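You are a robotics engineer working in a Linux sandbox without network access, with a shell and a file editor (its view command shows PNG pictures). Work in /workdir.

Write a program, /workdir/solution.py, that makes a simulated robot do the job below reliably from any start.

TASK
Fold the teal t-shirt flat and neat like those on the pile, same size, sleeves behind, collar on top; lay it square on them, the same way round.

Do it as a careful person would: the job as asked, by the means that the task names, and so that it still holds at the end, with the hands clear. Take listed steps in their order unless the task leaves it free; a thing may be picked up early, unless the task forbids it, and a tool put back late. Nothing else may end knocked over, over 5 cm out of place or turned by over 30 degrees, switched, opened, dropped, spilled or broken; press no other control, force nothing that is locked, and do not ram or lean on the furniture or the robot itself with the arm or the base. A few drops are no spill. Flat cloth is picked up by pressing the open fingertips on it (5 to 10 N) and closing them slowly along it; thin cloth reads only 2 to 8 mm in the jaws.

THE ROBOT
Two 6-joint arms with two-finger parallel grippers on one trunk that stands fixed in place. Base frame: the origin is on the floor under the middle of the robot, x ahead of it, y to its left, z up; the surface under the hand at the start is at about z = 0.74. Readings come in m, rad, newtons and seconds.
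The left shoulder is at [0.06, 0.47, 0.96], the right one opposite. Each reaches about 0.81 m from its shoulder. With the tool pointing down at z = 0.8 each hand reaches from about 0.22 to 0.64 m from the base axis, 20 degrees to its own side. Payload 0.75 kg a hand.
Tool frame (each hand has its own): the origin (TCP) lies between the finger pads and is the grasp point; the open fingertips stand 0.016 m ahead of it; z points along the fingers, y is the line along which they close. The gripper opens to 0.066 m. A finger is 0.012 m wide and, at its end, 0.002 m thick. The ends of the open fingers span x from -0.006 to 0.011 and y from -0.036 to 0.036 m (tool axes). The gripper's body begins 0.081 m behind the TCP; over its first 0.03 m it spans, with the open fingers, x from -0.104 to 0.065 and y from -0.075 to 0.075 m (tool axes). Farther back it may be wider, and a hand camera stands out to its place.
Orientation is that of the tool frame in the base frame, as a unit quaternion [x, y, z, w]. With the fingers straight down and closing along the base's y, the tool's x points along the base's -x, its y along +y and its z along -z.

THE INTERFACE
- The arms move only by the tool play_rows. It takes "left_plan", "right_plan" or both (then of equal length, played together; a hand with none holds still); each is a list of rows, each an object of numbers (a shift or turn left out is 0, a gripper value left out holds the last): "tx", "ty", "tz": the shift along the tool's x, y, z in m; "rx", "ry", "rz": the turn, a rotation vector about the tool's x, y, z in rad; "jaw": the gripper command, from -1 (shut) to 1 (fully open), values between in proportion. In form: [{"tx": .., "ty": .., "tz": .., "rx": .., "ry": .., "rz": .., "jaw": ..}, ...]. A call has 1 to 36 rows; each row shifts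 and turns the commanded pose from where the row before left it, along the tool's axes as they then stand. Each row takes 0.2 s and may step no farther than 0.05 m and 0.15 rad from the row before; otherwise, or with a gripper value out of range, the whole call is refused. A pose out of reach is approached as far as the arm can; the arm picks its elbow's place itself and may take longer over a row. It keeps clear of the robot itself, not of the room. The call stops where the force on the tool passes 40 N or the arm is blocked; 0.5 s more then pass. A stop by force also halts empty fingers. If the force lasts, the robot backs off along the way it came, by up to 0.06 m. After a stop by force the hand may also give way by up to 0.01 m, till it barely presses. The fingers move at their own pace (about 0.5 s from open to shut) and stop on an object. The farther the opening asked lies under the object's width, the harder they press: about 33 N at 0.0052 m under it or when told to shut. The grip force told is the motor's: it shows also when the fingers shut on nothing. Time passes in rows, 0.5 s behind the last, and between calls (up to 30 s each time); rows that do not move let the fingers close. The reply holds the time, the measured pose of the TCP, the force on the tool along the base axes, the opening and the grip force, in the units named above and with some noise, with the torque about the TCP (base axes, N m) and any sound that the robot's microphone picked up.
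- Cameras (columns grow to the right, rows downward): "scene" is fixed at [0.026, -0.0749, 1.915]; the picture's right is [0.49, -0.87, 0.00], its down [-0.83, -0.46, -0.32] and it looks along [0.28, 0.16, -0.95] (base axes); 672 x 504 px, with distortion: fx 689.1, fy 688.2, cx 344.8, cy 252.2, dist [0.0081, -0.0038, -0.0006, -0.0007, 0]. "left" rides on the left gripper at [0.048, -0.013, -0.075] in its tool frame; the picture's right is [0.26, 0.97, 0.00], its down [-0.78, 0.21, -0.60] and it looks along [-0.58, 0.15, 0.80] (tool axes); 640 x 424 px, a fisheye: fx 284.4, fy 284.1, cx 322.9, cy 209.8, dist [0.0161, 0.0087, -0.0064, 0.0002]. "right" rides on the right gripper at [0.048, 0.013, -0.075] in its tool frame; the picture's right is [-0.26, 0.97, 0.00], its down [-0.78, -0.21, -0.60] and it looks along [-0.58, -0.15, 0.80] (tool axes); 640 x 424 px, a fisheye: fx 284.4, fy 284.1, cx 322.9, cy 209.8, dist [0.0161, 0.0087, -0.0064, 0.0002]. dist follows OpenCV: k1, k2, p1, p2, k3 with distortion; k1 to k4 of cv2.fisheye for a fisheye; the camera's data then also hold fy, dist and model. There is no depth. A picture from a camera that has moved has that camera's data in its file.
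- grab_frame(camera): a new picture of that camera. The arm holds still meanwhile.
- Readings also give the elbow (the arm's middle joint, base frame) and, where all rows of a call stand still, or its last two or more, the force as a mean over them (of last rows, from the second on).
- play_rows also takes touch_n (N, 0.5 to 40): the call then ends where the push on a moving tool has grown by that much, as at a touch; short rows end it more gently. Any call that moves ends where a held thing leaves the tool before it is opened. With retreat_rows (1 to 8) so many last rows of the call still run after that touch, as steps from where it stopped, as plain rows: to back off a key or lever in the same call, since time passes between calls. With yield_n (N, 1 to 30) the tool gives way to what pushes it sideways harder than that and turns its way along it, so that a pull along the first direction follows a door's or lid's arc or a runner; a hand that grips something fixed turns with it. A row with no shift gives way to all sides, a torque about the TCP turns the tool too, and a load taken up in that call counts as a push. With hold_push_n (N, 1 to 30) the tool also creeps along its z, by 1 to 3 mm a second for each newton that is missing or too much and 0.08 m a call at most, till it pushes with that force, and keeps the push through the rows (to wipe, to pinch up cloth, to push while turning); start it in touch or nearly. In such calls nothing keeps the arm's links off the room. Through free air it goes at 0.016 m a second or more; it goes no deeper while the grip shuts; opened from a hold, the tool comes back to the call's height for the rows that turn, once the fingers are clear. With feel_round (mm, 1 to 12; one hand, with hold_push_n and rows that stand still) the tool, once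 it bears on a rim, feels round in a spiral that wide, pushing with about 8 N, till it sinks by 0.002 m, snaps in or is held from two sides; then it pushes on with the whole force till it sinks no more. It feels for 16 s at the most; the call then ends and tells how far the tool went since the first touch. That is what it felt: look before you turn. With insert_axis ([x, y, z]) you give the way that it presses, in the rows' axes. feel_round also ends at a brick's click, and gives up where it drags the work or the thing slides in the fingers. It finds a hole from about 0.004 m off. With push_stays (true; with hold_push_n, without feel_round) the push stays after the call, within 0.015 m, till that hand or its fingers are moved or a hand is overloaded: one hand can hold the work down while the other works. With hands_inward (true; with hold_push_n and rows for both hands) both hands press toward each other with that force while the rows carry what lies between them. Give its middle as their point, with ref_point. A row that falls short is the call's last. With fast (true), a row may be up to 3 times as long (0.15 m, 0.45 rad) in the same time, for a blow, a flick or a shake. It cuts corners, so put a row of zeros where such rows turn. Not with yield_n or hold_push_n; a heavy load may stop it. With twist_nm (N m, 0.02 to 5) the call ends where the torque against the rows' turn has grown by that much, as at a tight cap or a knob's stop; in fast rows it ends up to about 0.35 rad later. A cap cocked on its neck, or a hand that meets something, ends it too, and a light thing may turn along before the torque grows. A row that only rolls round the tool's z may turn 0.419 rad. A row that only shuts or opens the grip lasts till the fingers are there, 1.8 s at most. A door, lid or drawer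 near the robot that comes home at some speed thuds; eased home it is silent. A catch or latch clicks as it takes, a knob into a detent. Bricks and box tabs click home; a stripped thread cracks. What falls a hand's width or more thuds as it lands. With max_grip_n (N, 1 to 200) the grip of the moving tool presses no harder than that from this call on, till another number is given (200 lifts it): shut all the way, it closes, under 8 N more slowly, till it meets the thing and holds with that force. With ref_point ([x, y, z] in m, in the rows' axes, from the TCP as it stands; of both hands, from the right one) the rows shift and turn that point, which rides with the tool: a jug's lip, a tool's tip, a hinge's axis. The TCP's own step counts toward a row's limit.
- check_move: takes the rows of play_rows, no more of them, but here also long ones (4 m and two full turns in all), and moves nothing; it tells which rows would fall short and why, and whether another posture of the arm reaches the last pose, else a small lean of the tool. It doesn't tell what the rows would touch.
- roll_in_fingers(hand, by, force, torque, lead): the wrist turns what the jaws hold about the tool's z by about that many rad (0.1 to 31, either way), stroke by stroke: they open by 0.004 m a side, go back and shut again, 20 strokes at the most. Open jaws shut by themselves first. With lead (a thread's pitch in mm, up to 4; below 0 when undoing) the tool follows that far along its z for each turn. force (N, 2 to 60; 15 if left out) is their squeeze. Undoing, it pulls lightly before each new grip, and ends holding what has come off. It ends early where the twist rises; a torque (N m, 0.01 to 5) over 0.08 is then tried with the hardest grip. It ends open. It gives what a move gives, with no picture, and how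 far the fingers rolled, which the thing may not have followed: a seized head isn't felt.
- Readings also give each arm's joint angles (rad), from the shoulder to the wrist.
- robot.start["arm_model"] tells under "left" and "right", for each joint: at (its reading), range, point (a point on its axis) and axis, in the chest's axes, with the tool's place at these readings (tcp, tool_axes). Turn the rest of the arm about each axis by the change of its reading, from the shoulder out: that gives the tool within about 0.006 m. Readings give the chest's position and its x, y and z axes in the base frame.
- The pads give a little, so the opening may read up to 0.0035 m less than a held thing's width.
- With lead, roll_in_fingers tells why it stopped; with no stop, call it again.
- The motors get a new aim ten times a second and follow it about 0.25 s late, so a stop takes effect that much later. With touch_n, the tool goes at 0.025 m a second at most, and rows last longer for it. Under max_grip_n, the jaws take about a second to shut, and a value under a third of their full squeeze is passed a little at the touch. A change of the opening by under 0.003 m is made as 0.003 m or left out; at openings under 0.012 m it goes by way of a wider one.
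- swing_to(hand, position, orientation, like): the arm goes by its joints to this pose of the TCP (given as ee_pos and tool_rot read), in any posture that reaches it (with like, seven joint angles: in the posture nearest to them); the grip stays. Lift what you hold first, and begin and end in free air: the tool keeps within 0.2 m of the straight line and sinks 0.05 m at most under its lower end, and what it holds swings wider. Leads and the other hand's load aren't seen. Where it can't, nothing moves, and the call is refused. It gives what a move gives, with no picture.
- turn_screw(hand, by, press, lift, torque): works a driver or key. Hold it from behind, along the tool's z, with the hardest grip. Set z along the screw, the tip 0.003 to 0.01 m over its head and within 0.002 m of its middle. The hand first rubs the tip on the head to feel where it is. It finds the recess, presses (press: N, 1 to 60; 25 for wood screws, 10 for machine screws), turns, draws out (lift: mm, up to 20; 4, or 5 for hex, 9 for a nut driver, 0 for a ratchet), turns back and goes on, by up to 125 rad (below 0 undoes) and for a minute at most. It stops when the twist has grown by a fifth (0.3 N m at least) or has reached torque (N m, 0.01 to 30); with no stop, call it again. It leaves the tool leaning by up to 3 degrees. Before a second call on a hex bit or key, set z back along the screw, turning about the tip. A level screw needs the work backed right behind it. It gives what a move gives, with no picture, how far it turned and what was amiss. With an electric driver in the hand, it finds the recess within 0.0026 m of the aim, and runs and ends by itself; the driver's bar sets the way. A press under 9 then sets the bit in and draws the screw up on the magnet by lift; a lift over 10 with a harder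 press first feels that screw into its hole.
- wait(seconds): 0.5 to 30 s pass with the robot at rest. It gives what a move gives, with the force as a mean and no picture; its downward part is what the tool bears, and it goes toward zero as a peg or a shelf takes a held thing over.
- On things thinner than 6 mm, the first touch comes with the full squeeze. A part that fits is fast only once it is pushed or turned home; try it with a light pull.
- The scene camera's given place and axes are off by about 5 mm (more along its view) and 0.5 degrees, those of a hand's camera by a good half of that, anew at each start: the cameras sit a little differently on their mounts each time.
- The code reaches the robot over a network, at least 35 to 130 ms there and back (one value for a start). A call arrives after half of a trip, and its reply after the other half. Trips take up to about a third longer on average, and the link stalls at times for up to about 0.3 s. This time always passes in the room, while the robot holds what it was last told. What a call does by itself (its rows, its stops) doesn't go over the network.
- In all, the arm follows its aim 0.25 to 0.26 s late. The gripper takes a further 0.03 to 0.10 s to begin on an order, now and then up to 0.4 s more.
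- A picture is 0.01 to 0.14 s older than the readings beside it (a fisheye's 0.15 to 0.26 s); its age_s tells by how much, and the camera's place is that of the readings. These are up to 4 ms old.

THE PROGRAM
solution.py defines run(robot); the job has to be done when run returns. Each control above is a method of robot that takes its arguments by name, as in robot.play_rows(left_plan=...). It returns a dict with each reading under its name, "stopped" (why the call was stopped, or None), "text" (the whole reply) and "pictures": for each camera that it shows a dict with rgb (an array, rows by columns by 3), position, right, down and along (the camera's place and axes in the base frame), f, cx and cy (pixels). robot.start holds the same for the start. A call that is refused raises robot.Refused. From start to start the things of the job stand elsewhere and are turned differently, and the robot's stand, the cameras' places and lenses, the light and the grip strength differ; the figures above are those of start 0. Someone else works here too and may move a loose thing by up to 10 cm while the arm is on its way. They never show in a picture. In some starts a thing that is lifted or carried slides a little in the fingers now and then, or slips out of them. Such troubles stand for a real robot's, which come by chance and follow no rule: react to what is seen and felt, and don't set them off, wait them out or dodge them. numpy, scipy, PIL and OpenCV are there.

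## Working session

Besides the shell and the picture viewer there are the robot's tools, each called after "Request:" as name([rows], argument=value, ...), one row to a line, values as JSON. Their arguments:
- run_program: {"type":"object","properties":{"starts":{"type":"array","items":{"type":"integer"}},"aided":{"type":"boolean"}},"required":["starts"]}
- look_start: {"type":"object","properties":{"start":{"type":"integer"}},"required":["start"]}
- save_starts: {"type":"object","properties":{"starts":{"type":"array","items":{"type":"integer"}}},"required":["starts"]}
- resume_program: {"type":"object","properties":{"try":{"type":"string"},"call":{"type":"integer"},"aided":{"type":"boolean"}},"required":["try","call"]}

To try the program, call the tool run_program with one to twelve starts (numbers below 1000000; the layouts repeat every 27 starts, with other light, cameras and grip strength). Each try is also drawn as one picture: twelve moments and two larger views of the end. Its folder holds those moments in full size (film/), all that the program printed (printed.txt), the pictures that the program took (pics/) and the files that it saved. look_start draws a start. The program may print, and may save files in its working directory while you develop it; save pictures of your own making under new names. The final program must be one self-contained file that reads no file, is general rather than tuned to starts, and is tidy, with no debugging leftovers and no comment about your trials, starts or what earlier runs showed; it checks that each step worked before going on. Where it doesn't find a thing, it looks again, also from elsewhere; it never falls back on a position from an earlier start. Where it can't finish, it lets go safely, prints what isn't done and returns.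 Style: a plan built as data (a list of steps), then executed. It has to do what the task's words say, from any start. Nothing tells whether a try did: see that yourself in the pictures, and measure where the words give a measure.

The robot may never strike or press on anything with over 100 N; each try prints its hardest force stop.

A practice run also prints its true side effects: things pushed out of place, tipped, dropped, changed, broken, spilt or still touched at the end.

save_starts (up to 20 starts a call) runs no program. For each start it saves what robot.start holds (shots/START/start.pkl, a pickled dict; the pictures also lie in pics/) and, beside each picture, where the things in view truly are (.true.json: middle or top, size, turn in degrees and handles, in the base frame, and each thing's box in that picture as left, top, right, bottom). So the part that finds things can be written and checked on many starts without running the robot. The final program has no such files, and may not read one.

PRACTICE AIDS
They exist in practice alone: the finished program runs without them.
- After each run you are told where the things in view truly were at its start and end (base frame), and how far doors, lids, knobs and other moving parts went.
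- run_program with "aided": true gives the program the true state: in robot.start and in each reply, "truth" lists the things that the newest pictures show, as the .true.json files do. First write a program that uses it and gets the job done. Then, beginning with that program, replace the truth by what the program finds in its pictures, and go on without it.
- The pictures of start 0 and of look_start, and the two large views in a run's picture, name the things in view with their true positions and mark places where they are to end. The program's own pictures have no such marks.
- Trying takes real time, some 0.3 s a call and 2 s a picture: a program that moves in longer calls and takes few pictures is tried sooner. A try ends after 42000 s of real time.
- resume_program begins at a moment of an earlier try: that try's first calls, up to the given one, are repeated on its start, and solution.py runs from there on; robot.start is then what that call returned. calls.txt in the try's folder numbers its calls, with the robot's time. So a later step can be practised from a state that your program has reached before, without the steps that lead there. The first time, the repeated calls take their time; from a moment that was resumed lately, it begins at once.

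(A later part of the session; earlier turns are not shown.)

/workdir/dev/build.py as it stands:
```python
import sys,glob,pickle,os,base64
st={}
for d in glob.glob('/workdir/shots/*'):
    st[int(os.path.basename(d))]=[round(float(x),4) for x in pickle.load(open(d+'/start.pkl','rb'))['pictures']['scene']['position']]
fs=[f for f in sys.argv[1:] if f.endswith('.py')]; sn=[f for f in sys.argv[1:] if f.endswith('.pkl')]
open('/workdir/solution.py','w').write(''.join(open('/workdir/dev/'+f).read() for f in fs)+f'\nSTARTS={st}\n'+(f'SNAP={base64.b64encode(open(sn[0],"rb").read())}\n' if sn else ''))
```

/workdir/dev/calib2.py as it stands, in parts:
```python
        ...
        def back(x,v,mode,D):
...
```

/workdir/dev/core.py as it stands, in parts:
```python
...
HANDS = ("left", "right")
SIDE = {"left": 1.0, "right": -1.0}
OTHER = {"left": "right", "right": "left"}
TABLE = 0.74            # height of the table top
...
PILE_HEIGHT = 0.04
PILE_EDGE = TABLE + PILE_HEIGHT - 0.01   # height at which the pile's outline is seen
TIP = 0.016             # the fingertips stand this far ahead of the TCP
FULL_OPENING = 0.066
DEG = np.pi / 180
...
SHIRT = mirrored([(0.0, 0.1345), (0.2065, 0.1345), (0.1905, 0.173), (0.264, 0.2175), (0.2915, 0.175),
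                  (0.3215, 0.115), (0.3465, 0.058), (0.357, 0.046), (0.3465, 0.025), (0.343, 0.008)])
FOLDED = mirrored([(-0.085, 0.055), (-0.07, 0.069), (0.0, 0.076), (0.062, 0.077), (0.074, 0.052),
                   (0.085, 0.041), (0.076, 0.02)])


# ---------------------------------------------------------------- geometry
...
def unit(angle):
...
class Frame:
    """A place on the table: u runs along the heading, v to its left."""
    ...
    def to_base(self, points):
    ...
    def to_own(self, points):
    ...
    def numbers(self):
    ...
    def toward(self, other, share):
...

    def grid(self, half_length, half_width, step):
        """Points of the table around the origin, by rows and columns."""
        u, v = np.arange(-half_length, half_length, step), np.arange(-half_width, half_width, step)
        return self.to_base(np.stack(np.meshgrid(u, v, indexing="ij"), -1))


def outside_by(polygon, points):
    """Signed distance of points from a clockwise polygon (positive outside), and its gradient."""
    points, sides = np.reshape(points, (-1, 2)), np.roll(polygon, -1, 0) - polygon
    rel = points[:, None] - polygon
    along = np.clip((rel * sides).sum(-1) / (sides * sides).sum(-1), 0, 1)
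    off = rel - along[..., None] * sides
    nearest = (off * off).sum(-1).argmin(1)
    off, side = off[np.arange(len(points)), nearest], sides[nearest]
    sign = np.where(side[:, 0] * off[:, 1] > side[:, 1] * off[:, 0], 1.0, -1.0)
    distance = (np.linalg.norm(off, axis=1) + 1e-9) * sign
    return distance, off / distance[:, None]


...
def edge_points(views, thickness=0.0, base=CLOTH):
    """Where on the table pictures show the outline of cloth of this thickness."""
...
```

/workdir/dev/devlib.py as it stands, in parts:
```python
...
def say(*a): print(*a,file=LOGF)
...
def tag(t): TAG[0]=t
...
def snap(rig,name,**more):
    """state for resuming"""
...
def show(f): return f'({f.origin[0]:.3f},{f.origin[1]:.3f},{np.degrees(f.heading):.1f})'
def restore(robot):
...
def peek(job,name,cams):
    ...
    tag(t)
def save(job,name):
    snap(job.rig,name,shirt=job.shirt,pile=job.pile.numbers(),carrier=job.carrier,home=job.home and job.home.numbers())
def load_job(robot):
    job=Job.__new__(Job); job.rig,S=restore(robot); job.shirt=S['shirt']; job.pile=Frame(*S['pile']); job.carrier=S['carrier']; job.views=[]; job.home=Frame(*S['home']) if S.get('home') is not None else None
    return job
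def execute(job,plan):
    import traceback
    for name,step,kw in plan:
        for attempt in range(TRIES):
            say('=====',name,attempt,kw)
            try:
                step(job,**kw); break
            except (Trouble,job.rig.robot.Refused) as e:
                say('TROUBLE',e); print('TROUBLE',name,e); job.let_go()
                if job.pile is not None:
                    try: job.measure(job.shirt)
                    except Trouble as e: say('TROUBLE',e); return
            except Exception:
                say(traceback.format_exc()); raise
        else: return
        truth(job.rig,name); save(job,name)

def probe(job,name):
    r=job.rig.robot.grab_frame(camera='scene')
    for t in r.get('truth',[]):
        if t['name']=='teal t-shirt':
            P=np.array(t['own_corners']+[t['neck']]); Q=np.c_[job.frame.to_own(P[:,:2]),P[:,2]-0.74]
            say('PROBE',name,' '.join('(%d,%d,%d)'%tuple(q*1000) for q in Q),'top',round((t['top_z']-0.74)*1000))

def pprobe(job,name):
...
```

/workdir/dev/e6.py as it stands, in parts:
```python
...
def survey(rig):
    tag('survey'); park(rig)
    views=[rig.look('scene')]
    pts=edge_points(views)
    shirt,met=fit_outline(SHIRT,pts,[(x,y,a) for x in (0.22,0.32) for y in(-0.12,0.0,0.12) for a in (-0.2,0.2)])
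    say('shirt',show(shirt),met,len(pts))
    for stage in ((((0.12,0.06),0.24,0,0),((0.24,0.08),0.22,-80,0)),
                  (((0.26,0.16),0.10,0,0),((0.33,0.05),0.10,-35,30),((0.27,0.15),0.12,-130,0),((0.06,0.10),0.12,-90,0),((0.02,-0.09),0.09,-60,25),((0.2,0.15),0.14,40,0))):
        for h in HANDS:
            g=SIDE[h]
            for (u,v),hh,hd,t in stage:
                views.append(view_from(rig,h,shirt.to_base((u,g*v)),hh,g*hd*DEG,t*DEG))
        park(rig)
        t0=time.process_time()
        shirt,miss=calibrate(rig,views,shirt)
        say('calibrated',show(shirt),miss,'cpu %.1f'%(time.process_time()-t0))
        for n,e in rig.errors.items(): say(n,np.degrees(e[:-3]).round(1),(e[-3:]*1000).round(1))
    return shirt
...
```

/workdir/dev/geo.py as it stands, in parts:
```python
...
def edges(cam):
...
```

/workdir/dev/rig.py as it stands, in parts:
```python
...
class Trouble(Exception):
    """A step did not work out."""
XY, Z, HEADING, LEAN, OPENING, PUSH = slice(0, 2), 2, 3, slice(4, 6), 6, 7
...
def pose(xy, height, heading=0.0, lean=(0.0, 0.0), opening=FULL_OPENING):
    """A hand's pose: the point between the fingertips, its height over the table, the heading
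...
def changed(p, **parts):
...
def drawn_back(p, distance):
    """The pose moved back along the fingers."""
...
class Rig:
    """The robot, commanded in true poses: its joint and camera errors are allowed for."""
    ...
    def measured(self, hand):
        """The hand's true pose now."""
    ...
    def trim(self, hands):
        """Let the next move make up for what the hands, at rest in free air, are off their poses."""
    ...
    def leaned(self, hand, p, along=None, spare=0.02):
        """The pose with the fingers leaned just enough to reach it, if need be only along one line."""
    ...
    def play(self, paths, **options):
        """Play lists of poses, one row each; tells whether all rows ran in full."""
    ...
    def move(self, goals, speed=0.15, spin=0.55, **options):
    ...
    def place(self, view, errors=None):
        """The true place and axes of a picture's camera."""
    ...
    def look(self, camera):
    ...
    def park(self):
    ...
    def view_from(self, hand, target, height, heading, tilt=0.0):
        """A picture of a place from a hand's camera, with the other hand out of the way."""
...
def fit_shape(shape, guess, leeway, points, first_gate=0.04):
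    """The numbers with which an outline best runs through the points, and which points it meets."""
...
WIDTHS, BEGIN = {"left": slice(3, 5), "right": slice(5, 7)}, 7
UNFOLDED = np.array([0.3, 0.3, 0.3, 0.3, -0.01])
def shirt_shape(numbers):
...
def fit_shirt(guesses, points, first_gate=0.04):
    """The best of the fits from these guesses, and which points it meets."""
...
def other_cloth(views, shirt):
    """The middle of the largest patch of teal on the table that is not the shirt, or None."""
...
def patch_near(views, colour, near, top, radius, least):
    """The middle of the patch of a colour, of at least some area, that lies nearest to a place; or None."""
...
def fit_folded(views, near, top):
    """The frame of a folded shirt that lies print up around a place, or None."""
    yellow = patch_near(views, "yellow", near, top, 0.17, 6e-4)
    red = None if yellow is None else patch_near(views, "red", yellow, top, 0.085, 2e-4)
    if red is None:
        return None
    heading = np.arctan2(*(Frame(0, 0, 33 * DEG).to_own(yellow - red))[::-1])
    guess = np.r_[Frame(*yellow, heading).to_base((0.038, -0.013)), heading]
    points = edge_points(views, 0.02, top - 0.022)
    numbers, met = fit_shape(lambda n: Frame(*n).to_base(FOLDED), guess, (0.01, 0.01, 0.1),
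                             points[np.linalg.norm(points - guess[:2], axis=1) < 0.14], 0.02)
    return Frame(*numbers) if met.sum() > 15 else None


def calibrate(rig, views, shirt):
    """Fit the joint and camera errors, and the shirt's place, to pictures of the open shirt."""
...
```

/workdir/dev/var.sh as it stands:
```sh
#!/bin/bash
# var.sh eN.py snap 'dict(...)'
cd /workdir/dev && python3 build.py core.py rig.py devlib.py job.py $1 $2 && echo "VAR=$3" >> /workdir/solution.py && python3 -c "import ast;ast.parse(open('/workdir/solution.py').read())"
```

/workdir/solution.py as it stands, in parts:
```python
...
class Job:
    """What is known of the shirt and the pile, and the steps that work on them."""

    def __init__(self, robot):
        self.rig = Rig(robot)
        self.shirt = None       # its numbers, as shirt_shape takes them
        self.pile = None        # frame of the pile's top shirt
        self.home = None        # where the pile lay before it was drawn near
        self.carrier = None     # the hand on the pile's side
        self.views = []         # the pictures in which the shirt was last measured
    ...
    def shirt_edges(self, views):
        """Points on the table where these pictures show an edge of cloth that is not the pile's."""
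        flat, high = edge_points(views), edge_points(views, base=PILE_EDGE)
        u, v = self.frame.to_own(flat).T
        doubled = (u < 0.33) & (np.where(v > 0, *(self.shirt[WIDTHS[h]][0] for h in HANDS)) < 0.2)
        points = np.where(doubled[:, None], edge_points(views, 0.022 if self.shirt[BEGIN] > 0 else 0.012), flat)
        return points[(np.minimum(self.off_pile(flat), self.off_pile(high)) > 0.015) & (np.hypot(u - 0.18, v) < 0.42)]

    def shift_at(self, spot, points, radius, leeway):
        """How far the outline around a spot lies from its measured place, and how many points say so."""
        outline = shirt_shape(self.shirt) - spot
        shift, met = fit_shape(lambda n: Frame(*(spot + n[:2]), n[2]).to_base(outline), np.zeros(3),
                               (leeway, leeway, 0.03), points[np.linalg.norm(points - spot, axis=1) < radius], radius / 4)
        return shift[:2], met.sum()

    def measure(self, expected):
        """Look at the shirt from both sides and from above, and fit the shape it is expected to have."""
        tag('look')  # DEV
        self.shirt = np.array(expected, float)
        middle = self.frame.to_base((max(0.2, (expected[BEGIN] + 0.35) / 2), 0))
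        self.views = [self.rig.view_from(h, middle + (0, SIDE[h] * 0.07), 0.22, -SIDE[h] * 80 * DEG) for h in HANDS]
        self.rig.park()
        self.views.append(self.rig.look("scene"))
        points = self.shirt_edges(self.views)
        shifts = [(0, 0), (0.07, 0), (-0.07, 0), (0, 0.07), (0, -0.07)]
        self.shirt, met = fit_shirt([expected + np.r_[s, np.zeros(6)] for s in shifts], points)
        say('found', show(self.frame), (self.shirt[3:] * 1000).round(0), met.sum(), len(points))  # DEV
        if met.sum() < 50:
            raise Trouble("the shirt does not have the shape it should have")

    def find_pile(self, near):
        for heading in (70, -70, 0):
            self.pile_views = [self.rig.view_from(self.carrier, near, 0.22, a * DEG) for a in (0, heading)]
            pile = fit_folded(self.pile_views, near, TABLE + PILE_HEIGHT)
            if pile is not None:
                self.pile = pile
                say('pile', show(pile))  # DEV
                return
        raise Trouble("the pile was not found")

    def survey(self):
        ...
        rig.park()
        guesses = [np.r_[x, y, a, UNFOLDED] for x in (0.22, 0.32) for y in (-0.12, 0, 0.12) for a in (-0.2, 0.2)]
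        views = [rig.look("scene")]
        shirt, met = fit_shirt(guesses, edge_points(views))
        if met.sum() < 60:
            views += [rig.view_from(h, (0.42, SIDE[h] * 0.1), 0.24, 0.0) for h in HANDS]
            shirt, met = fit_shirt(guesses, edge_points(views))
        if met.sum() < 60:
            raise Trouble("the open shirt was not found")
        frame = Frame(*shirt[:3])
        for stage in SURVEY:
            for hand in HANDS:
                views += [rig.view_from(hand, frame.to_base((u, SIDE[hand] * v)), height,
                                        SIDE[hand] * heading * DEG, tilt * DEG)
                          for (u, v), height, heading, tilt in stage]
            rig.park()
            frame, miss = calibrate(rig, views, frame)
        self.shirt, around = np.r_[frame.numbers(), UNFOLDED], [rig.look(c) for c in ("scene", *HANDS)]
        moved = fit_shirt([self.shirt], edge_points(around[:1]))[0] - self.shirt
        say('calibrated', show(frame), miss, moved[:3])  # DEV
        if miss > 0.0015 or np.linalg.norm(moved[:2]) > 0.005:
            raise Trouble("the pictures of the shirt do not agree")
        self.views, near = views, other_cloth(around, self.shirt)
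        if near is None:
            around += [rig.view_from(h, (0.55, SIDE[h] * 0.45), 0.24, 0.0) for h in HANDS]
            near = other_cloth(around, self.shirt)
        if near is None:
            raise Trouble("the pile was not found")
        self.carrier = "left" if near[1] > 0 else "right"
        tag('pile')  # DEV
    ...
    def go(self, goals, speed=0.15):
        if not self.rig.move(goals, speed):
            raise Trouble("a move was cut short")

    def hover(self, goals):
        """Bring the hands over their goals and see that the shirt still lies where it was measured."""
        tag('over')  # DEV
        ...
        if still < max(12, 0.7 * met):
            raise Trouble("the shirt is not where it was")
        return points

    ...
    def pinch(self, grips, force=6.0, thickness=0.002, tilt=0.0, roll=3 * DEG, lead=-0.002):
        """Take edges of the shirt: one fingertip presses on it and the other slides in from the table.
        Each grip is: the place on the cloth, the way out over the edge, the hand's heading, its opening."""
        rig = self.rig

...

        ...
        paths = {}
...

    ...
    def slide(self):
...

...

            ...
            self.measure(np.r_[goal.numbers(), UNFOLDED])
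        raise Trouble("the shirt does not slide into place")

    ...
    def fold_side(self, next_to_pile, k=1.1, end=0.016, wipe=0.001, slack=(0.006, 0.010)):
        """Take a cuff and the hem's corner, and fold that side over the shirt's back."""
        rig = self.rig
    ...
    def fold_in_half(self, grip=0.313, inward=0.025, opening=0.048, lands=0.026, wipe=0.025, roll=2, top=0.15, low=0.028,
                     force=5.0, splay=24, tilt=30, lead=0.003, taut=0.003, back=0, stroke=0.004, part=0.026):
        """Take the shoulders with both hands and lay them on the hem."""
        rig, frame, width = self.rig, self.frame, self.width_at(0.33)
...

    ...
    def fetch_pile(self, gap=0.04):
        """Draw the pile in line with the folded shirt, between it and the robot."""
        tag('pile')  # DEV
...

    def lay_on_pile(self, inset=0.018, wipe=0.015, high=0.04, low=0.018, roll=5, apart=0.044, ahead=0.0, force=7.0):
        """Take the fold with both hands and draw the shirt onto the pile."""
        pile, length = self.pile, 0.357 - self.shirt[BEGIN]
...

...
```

View /workdir/pics/m.png

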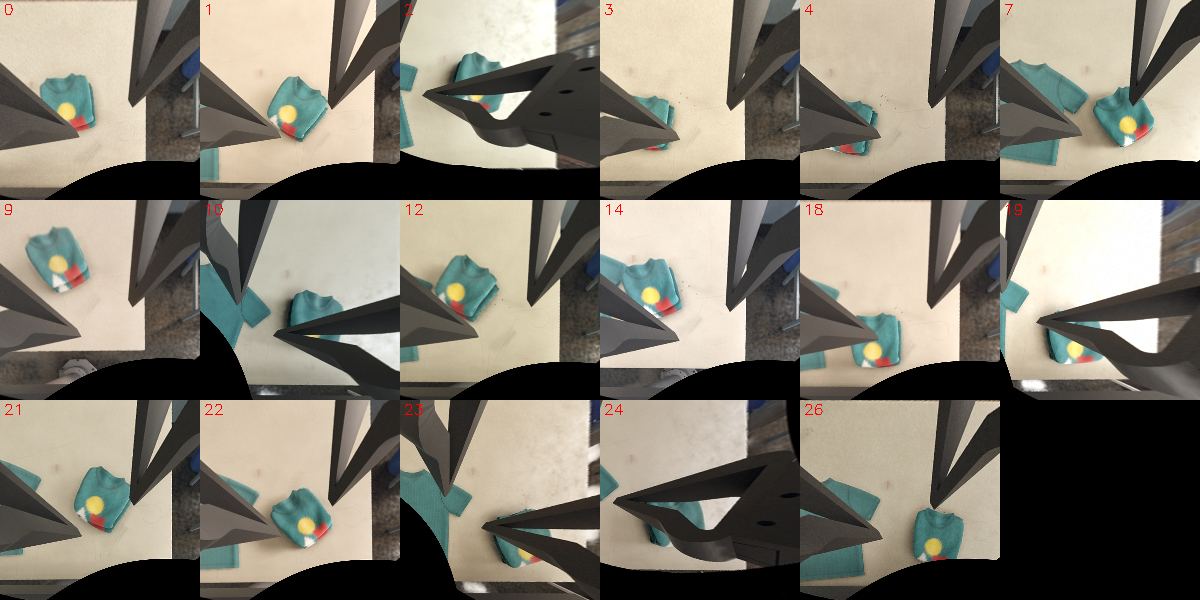

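```bash
cd /workdir/dev && cp job.py job_v6.py && cat > job.py <<'E'


# ---------------------------------------------------------------- the job

HALF_WIDTH = 0.075      # from the shirt's middle line to the fold of a side
HALF_FOLD = 0.185       # from the hem to the fold across the shirt
LENGTH = SHIRT[:, 0].max()
HEM_X = 0.305           # the hem lies here while the sides are folded,
NEAR_HEM_X = 0.25       # and here when the shoulders are taken
PACKET_X = 0.6          # the middle of the folded shirt lies here while the pile is before it
ROOM = 0.3              # the folding needs the table this far to each side
CUFF_GRIP, CORNER_GRIP, SHOULDER_GRIP = (0.2605, 0.197), (0.016, 0.1185), 0.313
# Looks at the open shirt that calibrate the arms: place on the shirt, height, heading, tilt.
SURVEY = ([((0.12, 0.06), 0.24, 0, 0), ((0.24, 0.08), 0.22, -80, 0)],
          [((0.26, 0.16), 0.10, 0, 0), ((0.33, 0.05), 0.10, -35, 30), ((0.27, 0.15), 0.12, -130, 0),
           ((0.06, 0.10), 0.12, -90, 0), ((0.02, -0.09), 0.09, -60, 25), ((0.2, 0.15), 0.14, 40, 0)])


class Job:
    """What is known of the shirt and the pile, and the steps that work on them."""

    def __init__(self, robot):
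        self.rig = Rig(robot)
        self.shirt = None       # its numbers, as shirt_shape takes them
        self.aim = None         # the numbers that the present step is to give it
        self.pile = None        # frame of the pile's top shirt
        self.home = None        # where the pile lay before it was first moved
        self.laid = None        # frame of the shirt in that of the pile, once it lies on it
        self.pile_hand = None   # the hand on the pile's side

    @property
    def frame(self):
        return Frame(*self.shirt[:3])

    def width_at(self, u):
        return {h: np.interp(u, (0, 0.335), self.shirt[WIDTHS[h]]) for h in HANDS}

    def middle(self):
        """The frame in the middle of the shirt, once its sides are folded."""
        u = (self.shirt[BEGIN] + LENGTH) / 2
        width = self.width_at(u)
        return Frame(*self.frame.to_base((u, (width["left"] - width["right"]) / 2)), self.frame.heading)

    # ---- seeing

    def off_pile(self, points):
        return outside_by(self.pile.to_base(FOLDED), points)[0]

    def shirt_edges(self, views):
        """Points on the table where these pictures show an edge of cloth that is not the pile's."""
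        flat, high = edge_points(views), edge_points(views, base=PILE_EDGE)
        u, v = self.frame.to_own(flat).T
        doubled = (u < 0.33) & (np.where(v > 0, *(self.shirt[WIDTHS[h]][0] for h in HANDS)) < 0.2)
        points = np.where(doubled[:, None], edge_points(views, 0.022 if self.shirt[BEGIN] > 0 else 0.012), flat)
        return points[(np.minimum(self.off_pile(flat), self.off_pile(high)) > 0.015) & (np.hypot(u - 0.18, v) < 0.42)]

    def shift_at(self, spot, points, radius, leeway):
        """How far the outline around a spot lies from its measured place, and how many points say so."""
        outline = shirt_shape(self.shirt) - spot
        shift, met = fit_shape(lambda n: Frame(*(spot + n[:2]), n[2]).to_base(outline), np.zeros(3),
                               (leeway, leeway, 0.03), points[np.linalg.norm(points - spot, axis=1) < radius], radius / 4)
        return shift[:2], met.sum()

    def follow(self, expected, leeway, lying):
        """While the hands hold the shirt, find its place from the part that lies flat."""
        self.rig.trim(HANDS)
        self.shirt[:3] = expected.numbers()
        points = self.shirt_edges([self.rig.look(camera) for camera in ("scene", *HANDS)])
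        points = points[lying(*expected.to_own(points).T)]
        self.shirt[:3], met = fit_shape(lambda n: shirt_shape(np.r_[n, self.shirt[3:]]), self.shirt[:3], leeway, points)
        say('follow', show(self.frame), show(expected), met.sum(), len(points))  # DEV
        return self.frame

    def measure(self, *shapes):
        """Look at the shirt from both sides and from above, and fit the best of the shapes it may have."""
        tag('look')  # DEV
        self.shirt = shapes[0].copy()
        middle = self.frame.to_base((max(0.2, (self.shirt[BEGIN] + LENGTH) / 2), 0))
        views = [self.rig.view_from(h, middle + (0, SIDE[h] * 0.07), 0.22, -SIDE[h] * 80 * DEG) for h in HANDS]
        self.rig.park()
        points = self.shirt_edges(views + [self.rig.look("scene")])
        shifts = [(0, 0), (0.07, 0), (-0.07, 0), (0, 0.07), (0, -0.07)]
        self.shirt, met = fit_shirt([shape + np.r_[shift, np.zeros(6)] for shape in shapes for shift in shifts], points)
        stray = np.sum(outside_by(shirt_shape(self.shirt), points)[0] > 0.025)
        say('found', show(self.frame), (self.shirt[3:] * 1000).round(0), met.sum(), len(points), 'stray', stray)  # DEV
        if met.sum() < 50 or stray > 0.15 * met.sum():
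            raise Trouble("the shirt does not have the shape it should have")

    def find_folded(self, near, top):
        """The frame of the folded shirt that lies on top around a place."""
        tag('pile')  # DEV
        for heading, aside in ((70, 0), (-70, -0.1), (40, 0.1)):
            views = [self.rig.view_from(self.pile_hand, near + (0, aside), top + 0.18, a * DEG) for a in (0, heading)]
            found = fit_folded(views, near, TABLE + top)
            if found is not None:
                say('folded', show(found))  # DEV
                return found
        raise Trouble("the pile was not found")

    def find_pile(self, near):
        if self.laid is None:
            self.pile = self.find_folded(near, PILE_HEIGHT)
        else:
            shirt = self.find_folded(near, STACK_HEIGHT)
            heading = shirt.heading - self.laid.heading
            self.pile = Frame(*Frame(*shirt.origin, heading).to_base(-self.laid.origin), heading)

    # ---- touching

    def go(self, goals, speed=0.15):
        if not self.rig.move(goals, speed):
            raise Trouble("a move was cut short")

    def hover(self, goals):
        """Bring the open hands over their goals and take their pictures."""
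        tag('over')  # DEV
        self.go({h: changed(drawn_back(p, 0.085), opening=FULL_OPENING) for h, p in goals.items()})
        views = [self.rig.look(h) for h in goals]
        self.rig.trim(goals)
        return views

    def hover_over_shirt(self, goals):
        """Hover, and see that the shirt still lies where it was measured; gives its edges."""
        points = self.shirt_edges(self.hover(goals))
        shift, met = self.shift_at(np.mean([p[XY] for p in goals.values()], 0), points, 0.25, 0.03)
        still = np.sum(np.abs(outside_by(shirt_shape(self.shirt), points)[0]) < 0.008)
        say('hover', still, met, len(points), (shift * 1000).round(1))  # DEV
        if still < max(12, 0.7 * met):
            raise Trouble("the shirt is not where it was")
        return points

    def press(self, goals, force):
        rig = self.rig
        self.go({h: drawn_back(p, 0.034) for h, p in goals.items()}, 0.1)
        rig.trim(goals)
        tag('down')  # DEV
        self.go({h: [p, changed(p, push=force)] for h, p in goals.items()}, 0.03)
        self.go({h: changed(rig.at[h], height=min(rig.at[h][Z], rig.measured(h)[Z])) for h in goals}, 0.03)

    def shove(self, paths, force):
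        """Press at the first pose of each path and slide what lies there along the rest."""
        rig = self.rig
        self.press({h: path[0] for h, path in paths.items()}, force)
        tag('shove')  # DEV
        self.go({h: [changed(p, height=rig.at[h][Z], push=force) for p in path[1:]] for h, path in paths.items()}, 0.07)
        self.go({h: [changed(rig.at[h], xy=2 * rig.at[h][XY] - rig.measured(h)[XY])] * 3 + [changed(rig.at[h], push=0)]
                 for h in paths}, 0.04)
        self.withdraw(paths)

    def pinch(self, grips, force, thickness, tilt=0.0, roll=3 * DEG, lead=0.0):
        """Take edges of the shirt: one fingertip presses on it and the other slides in from the table.
        Each grip is: the place on the cloth, the way out over the edge, the hand's heading, its opening."""
        rig = self.rig

        def hand_pose(hand, inner):
            _, out, heading, opening = grips[hand]
            lean = unit(heading) * tilt - unit(out) * roll
            return rig.leaned(hand, pose(inner + unit(out) * opening / 2, thickness, heading, lean, opening), heading, 0.015)

        inner = {h: grip[0] for h, grip in grips.items()}
        points = self.hover_over_shirt({h: hand_pose(h, inner[h]) for h in grips})
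        for hand, spot in inner.items():
            inner[hand] = spot + self.shift_at(spot, points, 0.06, 0.003)[0]
            say('aim', hand, (self.frame.axes @ (inner[hand] - spot) * 1000).round(1))  # DEV
        self.press({h: hand_pose(h, inner[h]) for h in grips}, force)
        tag('close')  # DEV
        paths = {}
        for hand, (_, out, _, opening) in grips.items():
            wide = rig.at[hand]
            shut = changed(wide, xy=inner[hand] - unit(out) * lead, opening=0, height=wide[Z] - np.sin(roll) * opening / 2)
            paths[hand] = [wide + (shut - wide) * f for f in np.linspace(0, 1 - 0.013 / opening, 5)[1:]] + [shut] * 3
        rig.play(paths)
        peek(self, 'close', grips)  # DEV
        if not self.holding():
            raise Trouble("a hand did not get the cloth")

    def holding(self):
        return all(self.rig.width(hand) > 0.0006 for hand in HANDS)

    def carry(self, paths, speed, laying=False):
        """Carry the cloth with both hands. If it slips, the other hand finishes laying it or else takes it back."""
        rig = self.rig
        paths = {h: [rig.at[h]] + [rig.leaned(h, p, spare=0.015) for p in path] for h, path in paths.items()}
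        if rig.move({h: path[1:] for h, path in paths.items()}, speed) and self.holding():
            return
        reached = np.argmin([np.linalg.norm((p - rig.at["left"])[:3]) for p in paths["left"]])
        rig.move({h: path[reached:] if laying else path[reached::-1] for h, path in paths.items()}, speed)
        if not laying:
            raise Trouble("the cloth slipped from a hand")

    def release(self, ways, opening, rise):
        """Open the hands and stroke the edges that they held down flat, each along its own way."""
        rig, paths = self.rig, {}
        tag('open')  # DEV
        for hand, way in ways.items():
            held = rig.at[hand]
            opened = changed(held, xy=held[XY] + way / np.linalg.norm(way) * 0.01, opening=opening)
            stroked = changed(opened, xy=opened[XY] + way, height=held[Z] + rise)
            paths[hand] = [rig.leaned(hand, p, spare=0.01) for p in (opened, opened, stroked)]
        rig.move(paths, 0.05)
        self.withdraw(ways)

    def withdraw(self, hands):
        tag('up')  # DEV
        paths = {}
        for hand in hands:
            p = changed(self.rig.at[hand], push=0)
            lifted = [changed(p, xy=p[XY] - p[LEAN] * back, height=p[Z] + up) for back, up in ((0.01, 0.035), (0.04, 0.11))]
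            paths[hand] = [self.rig.leaned(hand, q, spare=0.01) for q in lifted]
        self.rig.move(paths)

    def let_go(self):
        """Open the hands where they are, and take them away."""
        rig = self.rig
        low = [h for h in HANDS if rig.at[h][OPENING] < 0.01 or rig.at[h][Z] < 0.08]
        if low:
            rig.move({h: changed(rig.at[h], push=0, height=rig.at[h][Z] + 0.004) for h in low})
            rig.move({h: changed(rig.at[h], opening=max(0.03, rig.at[h][OPENING])) for h in low})
            self.withdraw(low)
        rig.park()
        rig.trim(HANDS)

    def look_again(self):
        """Find out how things lie after a step went wrong."""
        if self.pile is not None:
            self.find_pile(self.pile.origin)
            if self.laid is None:
                self.measure(*[shape for shape in (self.shirt, self.aim) if shape is not None])

    def slide_shirt(self, spots, stops, headings, force):
        """Press on spots of the shirt and slide it so that its middle runs through these frames."""
        rig, start = self.rig, self.middle() if len(spots) == 1 else self.frame
        way = stages(start, stops)
        paths = {h: [pose(now.to_base(spot), 0.003, now.heading + headings[h]) for now in way] for h, spot in spots.items()}
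        paths = {h: [rig.leaned(h, p, p[HEADING]) for p in path] for h, path in paths.items()}
        self.aim = np.r_[stops[-1].to_base(start.to_own(self.shirt[:2])), stops[-1].heading, self.shirt[3:]]
        self.hover_over_shirt({h: path[0] for h, path in paths.items()})
        self.shove(paths, force)
        self.measure(self.aim)

    def slide_pile(self, stops, within):
        """Press on the middle of the pile and slide it through these frames, till it lies at the last."""
        rig, hand = self.rig, self.pile_hand
        top = PILE_HEIGHT if self.laid is None else STACK_HEIGHT
        for _ in range(3):
            if self.pile.lies_at(stops[-1], within, 4 * DEG):
                return
            way = stages(self.pile, stops[-1:] if self.pile.lies_at(stops[-1], 0.05, np.pi) else stops)
            path = [pose(now.origin, PILE_HEIGHT - 0.005 if self.laid is None else PILE_HEIGHT + 0.002,
                         now.heading - SIDE[hand] * 10 * DEG) for now in way]
            path = [rig.leaned(hand, p, p[HEADING]) for p in path]
            views = self.hover({hand: changed(path[0], height=top)})
            disc = patch_near(views, "yellow", self.pile.to_base(DISC), TABLE + top, 0.06, 2e-4)
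            say('disc', disc is not None and self.pile.to_own(disc))  # DEV
            if disc is None or np.linalg.norm(self.pile.to_own(disc) - DISC) > 0.035:
                raise Trouble("the pile is not where it was")
            self.home = self.home or self.pile
            self.shove({hand: path}, 6.0)
            self.pile = stops[-1]
            self.find_pile(stops[-1].origin)
            pprobe(self, 'pile')  # DEV
        if not self.pile.lies_at(stops[-1], 2 * within, 8 * DEG):
            raise Trouble("the pile does not slide into place")

    # ---- the steps

    def survey(self):
        """Find the open shirt, calibrate the arms and cameras on it, and find the pile."""
        rig = self.rig
        tag('survey')  # DEV
        rig.park()
        guesses = [np.r_[x, y, a, UNFOLDED] for x in (0.22, 0.32) for y in (-0.12, 0, 0.12) for a in (-0.2, 0.2)]
        views = [rig.look("scene")]
        shirt, met = fit_shirt(guesses, edge_points(views))
        if met.sum() < 60:
            views += [rig.view_from(h, (0.42, SIDE[h] * 0.1), 0.24, 0.0) for h in HANDS]
            shirt, met = fit_shirt(guesses, edge_points(views))
        if met.sum() < 60:
            raise Trouble("the open shirt was not found")
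        frame = Frame(*shirt[:3])
        for stage in SURVEY:
            for hand in HANDS:
                views += [rig.view_from(hand, frame.to_base((u, SIDE[hand] * v)), height,
                                        SIDE[hand] * heading * DEG, tilt * DEG)
                          for (u, v), height, heading, tilt in stage]
            rig.park()
            frame, miss = calibrate(rig, views, frame)
        self.shirt, around = np.r_[frame.numbers(), UNFOLDED], [rig.look(c) for c in ("scene", *HANDS)]
        moved = fit_shirt([self.shirt], edge_points(around[:1]))[0] - self.shirt
        say('calibrated', show(frame), miss, moved[:3])  # DEV
        if miss > 0.0015 or np.linalg.norm(moved[:2]) > 0.005:
            raise Trouble("the pictures of the shirt do not agree")
        near = other_cloth(around, self.shirt)
        if near is None:
            around += [rig.view_from(h, (0.55, SIDE[h] * 0.45), 0.24, 0.0) for h in HANDS]
            near = other_cloth(around, self.shirt)
        if near is None:
            raise Trouble("the pile was not found")
        self.pile_hand = "left" if near[1] > 0 else "right"
        self.find_pile(near)
        rig.park()

    def make_room(self):
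        """Slide the pile aside if it lies where the shirt is to be folded."""
        side = SIDE[self.pile_hand]
        lacking = ROOM - (side * self.pile.to_base(FOLDED)[:, 1]).min()
        if lacking > 0.012:
            self.slide_pile([Frame(*(self.pile.origin + (0, side * lacking)), self.pile.heading)], 0.012)
            self.rig.park()

    def straighten(self):
        """Slide the open shirt with both hands to where its sides can be taken."""
        goal = Frame(HEM_X, 0, 0)
        for _ in range(3):
            if self.frame.lies_at(goal, 0.014, 4 * DEG):
                return
            self.slide_shirt({h: (0.2, SIDE[h] * 0.095) for h in HANDS}, [goal],
                             {h: -SIDE[h] * 35 * DEG for h in HANDS}, 5.0)
        if not self.frame.lies_at(goal, 0.025, 7 * DEG):
            raise Trouble("the shirt does not slide into place")

    def fold_side(self, side, cuff_slack):
        """Take a cuff and the hem's corner, and fold that side over the shirt's back."""
        if self.width_at(0)[side] > 0.2:
            self.turn_side_over(side, cuff_slack)
        if np.abs(self.shirt[WIDTHS[side]] - HALF_WIDTH).max() > 0.025:
            raise Trouble(f"the {side} side is not folded to the pile's width")

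    def turn_side_over(self, side, cuff_slack):
        rig, frame, sign, cuff, corner = self.rig, self.frame, SIDE[side], side, OTHER[side]
        spots = {cuff: np.multiply(CUFF_GRIP, (1, sign)), corner: np.multiply(CORNER_GRIP, (1, sign))}
        headings = {cuff: -sign * 2 * DEG, corner: sign * 45 * DEG}
        openings, slack, arch = {cuff: 0.03, corner: 0.034}, {cuff: cuff_slack, corner: 0.007}, {cuff: 0.8, corner: 1.1}
        self.pinch({h: (frame.to_base(spots[h]), frame.heading + headings[h] + sign * np.pi / 2,
                        frame.heading + headings[h], openings[h]) for h in HANDS}, 6.0, 0.002, lead=-0.002)

        goal = Frame(HEM_X, sign * 0.035, 0)
        tag('drag')  # DEV
        self.carry({h: [changed(rig.at[h], xy=now.to_base(spots[h]), height=0.014, push=0, heading=now.heading + headings[h])
                        for now in stages(frame, [goal])] for h in HANDS}, 0.08)
        now = self.follow(goal, (0.01, 0.01, 0.05), lambda u, v: sign * v < 0.04)
        self.aim = self.shirt.copy()
        self.aim[WIDTHS[side]] = HALF_WIDTH

        arcs = {h: [] for h in HANDS}
        for hand in HANDS:
            start, (u, v), hinge = rig.at[hand], spots[hand], sign * (HALF_WIDTH + slack[hand])
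            for share in np.arange(1, 13) / 12:
                p = changed(start, xy=now.to_base((u, hinge + (v - hinge) * np.cos(np.pi * share))),
                            height=arch[hand] * abs(v - hinge) * np.sin(np.pi * share) + 0.012 + 0.004 * share,
                            lean=start[LEAN] * (1 - share))
                if hand == corner:
                    p[HEADING] -= sign * 70 * DEG * share
                    p[LEAN] += unit(now.heading + sign * 70 * DEG) * 35 * DEG * share
                arcs[hand].append(p)
        tag('arc')  # DEV
        self.carry({h: arc[:7] for h, arc in arcs.items()}, 0.12)
        self.carry({h: arc[7:] for h, arc in arcs.items()}, 0.12, laying=True)
        self.release({cuff: -sign * now.axes[1] * 0.02, corner: -sign * now.axes[1] * 0.001}, 0.022, 0.004)
        probe(self, 'open')  # DEV
        self.measure(self.aim)

    def fold_in_half(self, **more):
        """Take the shoulders with both hands and lay them on the hem."""
        for _ in range(2):
            if self.shirt[BEGIN] < 0 and not self.frame.lies_at(Frame(NEAR_HEM_X, self.frame.origin[1], 0), 0.015, 6 * DEG) \
                    or self.shirt[BEGIN] < 0 and abs(self.middle().origin[1]) > 0.015:
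                self.slide_shirt({OTHER[self.pile_hand]: (-0.055, 0)}, [Frame(NEAR_HEM_X + LENGTH / 2 - 0.005, 0, 0)],
                                 {h: 0.0 for h in HANDS}, 5.0)
        if self.shirt[BEGIN] < 0:
            self.turn_shoulders_over(**more)
        if abs(self.shirt[BEGIN] - HALF_FOLD) > 0.025:
            raise Trouble("the shirt is not folded to the pile's length")

    def turn_shoulders_over(self, inward=0.031, opening=0.048, lands=0.024, wipe=0.02, low=0.042, back=42, force=5.0,
                            lead=0.006, taut=0.003):
        rig, frame, width = self.rig, self.frame, self.width_at(0.33)
        splay, tilt, top = 22 * DEG, 30 * DEG, 0.155
        self.pinch({h: (frame.to_base((SHOULDER_GRIP, SIDE[h] * (width[h] - inward))), frame.heading + SIDE[h] * splay,
                        frame.heading + SIDE[h] * (splay - np.pi / 2), opening) for h in HANDS},
                   force, 0.003, tilt, 2 * DEG, lead)
        across = {h: frame.to_own(rig.measured(h)[XY])[1] + SIDE[h] * taut for h in HANDS}

        def held(hand, place, height, share):
            heading = place.heading + SIDE[hand] * (splay * (1 - 2 * share) - np.pi / 2)
            lean = unit(heading) * tilt + place.axes[0] * back * DEG * share ** 2
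            return pose(place.to_base((0, across[hand])), height, heading, lean, 0)

        above = Frame(*frame.to_base((SHOULDER_GRIP, 0)), frame.heading)
        tag('lift')  # DEV
        self.carry({h: [held(h, above, 0.015, 0), held(h, above, top, 0.3)] for h in HANDS}, 0.1)
        now = self.follow(Frame(*frame.to_base((0.08, 0)), frame.heading), (0.04, 0.005, 0.02),
                          lambda u, v: (u < 0.12) & (np.abs(v) < 0.14))
        probe(self, 'lift')  # DEV
        hem = self.width_at(0)
        goal = Frame(*now.to_base((lands, (hem["left"] - hem["right"] - width["left"] + width["right"]) / 2)), now.heading)
        self.aim = np.r_[goal.to_base((SHOULDER_GRIP, 0)), goal.heading + SIDE[self.pile_hand] * np.pi,
                         self.shirt[WIDTHS["right"]], self.shirt[WIDTHS["left"]], HALF_FOLD]
        tag('lay')  # DEV
        self.carry({h: [held(h, above.toward(goal, np.sin(a)), low + (top - low) * np.cos(a), 0.3 + 0.7 * np.sin(a))
                        for a in np.linspace(0, 90, 9)[1:] * DEG] for h in HANDS}, 0.1, laying=True)
        self.release({h: unit(now.heading + SIDE[h] * (np.pi - splay)) * wipe for h in HANDS}, 0.03, 0.0)
        self.measure(self.aim)
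        probe(self, 'half')  # DEV

    def turn_round(self):
        """Turn the folded shirt so that its collar lies away from the robot, and slide it out."""
        hand = OTHER[self.pile_hand]
        goal = Frame(PACKET_X, SIDE[hand] * 0.01, 0)
        for _ in range(3):
            if self.middle().lies_at(goal, 0.02, 7 * DEG):
                probe(self, 'round')  # DEV
                return
            heading = self.frame.heading
            turning = [Frame(0.45, SIDE[hand] * 0.08, a) for a in (heading, 0)] if abs(heading) > 30 * DEG else []
            self.slide_shirt({hand: (0, 0)}, turning + [goal], {hand: -SIDE[hand] * 25 * DEG}, 5.0)
        raise Trouble("the folded shirt does not slide into place")

    def fetch_pile(self, gap=0.055):
        """Draw the pile in line with the folded shirt, between it and the robot."""
        self.find_pile(self.pile.origin)
        shirt = self.middle()
        goal = Frame(*shirt.to_base((FOLDED[0, 0] - gap - (LENGTH - self.shirt[BEGIN]) / 2, 0)), shirt.heading)
        say('goal', show(goal))  # DEV
        self.slide_pile([Frame(goal.origin[0], self.pile.origin[1], goal.heading), goal], 0.012)
        self.rig.park()

    def lay_on_pile(self, inset=0.018, wipe=0.015, high=0.04, low=0.018, roll=5, apart=0.044, ahead=0.0, force=6.0, back=0):
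        """Take the fold with both hands and draw the shirt onto the pile."""
        pile, middle, tilt = self.pile, self.middle(), 16 * DEG
        grip = inset - (LENGTH - self.shirt[BEGIN]) / 2
        self.pinch({h: (middle.to_base((grip, SIDE[h] * apart)), middle.heading + np.pi,
                        middle.heading + SIDE[h] * np.pi / 2, inset + 0.016) for h in HANDS},
                   force, 0.004, -tilt, roll * DEG, 0.002)

        def held(hand, place, u, height, share):
            return pose(place.to_base((u, SIDE[hand] * apart)), height, place.heading + SIDE[hand] * np.pi / 2,
                        -SIDE[hand] * place.axes[1] * tilt + place.axes[0] * back * DEG * share, 0)

        tag('lift')  # DEV
        self.carry({h: [held(h, middle, grip, 0.02, 0), held(h, middle, grip - 0.01, PILE_HEIGHT + high, 1)] for h in HANDS}, 0.1)
        self.rig.trim(HANDS)
        tag('lay')  # DEV
        self.carry({h: [held(h, pile, u, PILE_HEIGHT + height, 1)
                        for u, height in ((0.03, high), (grip + ahead + 0.02, (high + low) / 2), (grip + ahead, low))]
                    for h in HANDS}, 0.08, laying=True)
        peek(self, 'lay', ('scene',))  # DEV
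        self.release({h: -pile.axes[0] * wipe for h in HANDS}, 0.026, 0.004)
        self.laid = Frame(0, 0, 0)
        shirt = self.find_folded(pile.origin, STACK_HEIGHT)
        self.laid = Frame(*pile.to_own(shirt.origin), shirt.heading - pile.heading)
        say('laid', show(self.laid))  # DEV
        pprobe(self, 'laid')  # DEV

    def return_pile(self):
        """Slide the pile back to where it lay."""
        if self.home is not None:
            self.slide_pile([Frame(self.pile.origin[0], self.home.origin[1], self.pile.heading), self.home], 0.01)
        tag('end'); [self.rig.view_from(self.pile_hand, self.pile.origin, 0.24, self.pile.heading + a * DEG) for a in (0, -70, 70)]; pprobe(self, 'laid')  # DEV
        self.rig.park()
E
python3 - <<'E'
c=open('core.py').read()
c=c.replace('''PILE_EDGE = TABLE''','''STACK_HEIGHT = 0.065    # of the pile with the shirt on it
PILE_EDGE = TABLE''')
c=c.replace('''                   (0.085, 0.041), (0.076, 0.02)])
''','''                   (0.085, 0.041), (0.076, 0.02)])
DISC = np.array([-0.038, 0.013])   # the yellow disc of the print on a folded shirt
''')
c=c.replace('''    def grid(self, half_length''','''    def lies_at(self, other, distance, angle):
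        return np.linalg.norm(self.origin - other.origin) < distance and abs(self.heading - other.heading) < angle

    def grid(self, half_length''')
c=c.replace('''def outside_by(polygon''','''def stages(start, stops):
    """Frames from a start through some stops, each leg in four parts."""
    return [start] + [a.toward(b, share) for a, b in zip([start] + stops, stops) for share in (0.25, 0.5, 0.75, 1)]


def outside_by(polygon''')
open('core.py','w').write(c)
r=open('rig.py').read()
r=r.replace("to_base((0.038, -0.013))","to_base(-DISC)")
open('rig.py','w').write(r)
d=open('devlib.py').read()
a=d.index('def save('); b=d.index('def probe(')
d=d[:a]+'''def save(job,name):
    snap(job.rig,name,shirt=job.shirt,pile=job.pile.numbers(),carrier=job.pile_hand,home=job.home and job.home.numbers(),laid=job.laid and job.laid.numbers())
def load_job(robot):
    job=Job.__new__(Job); job.rig,S=restore(robot); job.shirt=S['shirt']; job.pile=Frame(*S['pile']); job.pile_hand=S['carrier']; job.aim=None
    job.home,job.laid=(Frame(*S[k]) if S.get(k) is not None else None for k in ('home','laid'))
    return job
def execute(job,plan):
    import traceback
    for name,step,kw in plan:
        for attempt in range(TRIES):
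            say('=====',name,attempt,kw)
            try:
                if attempt: job.look_again()
                job.aim=None; step(job,**kw); break
            except (Trouble,job.rig.robot.Refused) as e:
                say('TROUBLE',e); print('TROUBLE',name,e); job.let_go()
            except Exception:
                say(traceback.format_exc()); raise
        else: return
        save(job,name)

'''+d[b:]
open('devlib.py','w').write(d)
E
cat > e25.py <<'E'

def run(robot):
    job=load_job(robot)
    execute(job,[('half',Job.fold_in_half,{}),('round',Job.turn_round,{}),('fetch',Job.fetch_pile,{}),('onpile',Job.lay_on_pile,{}),('back',Job.return_pile,{})])
E
./var.sh e25.py ../runs/018_start18/snap_flap2.pkl 0
```

```text
(no output)
```

Request:
resume_program(try="018_start18", call=144, aided=true)

```text
start 18: the program ran to its end; ended at 322 s after 80 calls; force stops 1, the hardest at 40 N; side effects: none; picture: runs/036_start18/film.png
truly, at the start (base frame, m): teal t-shirt middle [0.399, 0.023, 0.742], its own corners (two of the hem, then the upper outer ends) [[0.234, -0.133, 0.742], [0.202, 0.135, 0.745], [0.46, 0.242, 0.743], [0.511, -0.174, 0.743]], the middle of its top edge [0.558, 0.043, 0.742], 100% lying open; folded teal t-shirt middle [0.328, -0.321, 0.77], turned -83.0 degrees; folded teal t-shirt middle [0.328, -0.326, 0.75], turned -86.0 degrees
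truly, at the end (base frame, m): teal t-shirt middle [0.589, 0.018, 0.753], its own corners (two of the hem, then the upper outer ends) [[0.67, 0.039, 0.751], [0.661, -0.015, 0.753], [0.627, 0.03, 0.746], [0.582, 0.031, 0.745]], the middle of its top edge [0.667, 0.019, 0.749], 28% lying open; folded teal t-shirt middle [0.328, -0.321, 0.77], turned -83.0 degrees; folded teal t-shirt middle [0.328, -0.327, 0.75], turned -86.0 degrees
TROUBLE fetch a move was cut short
```

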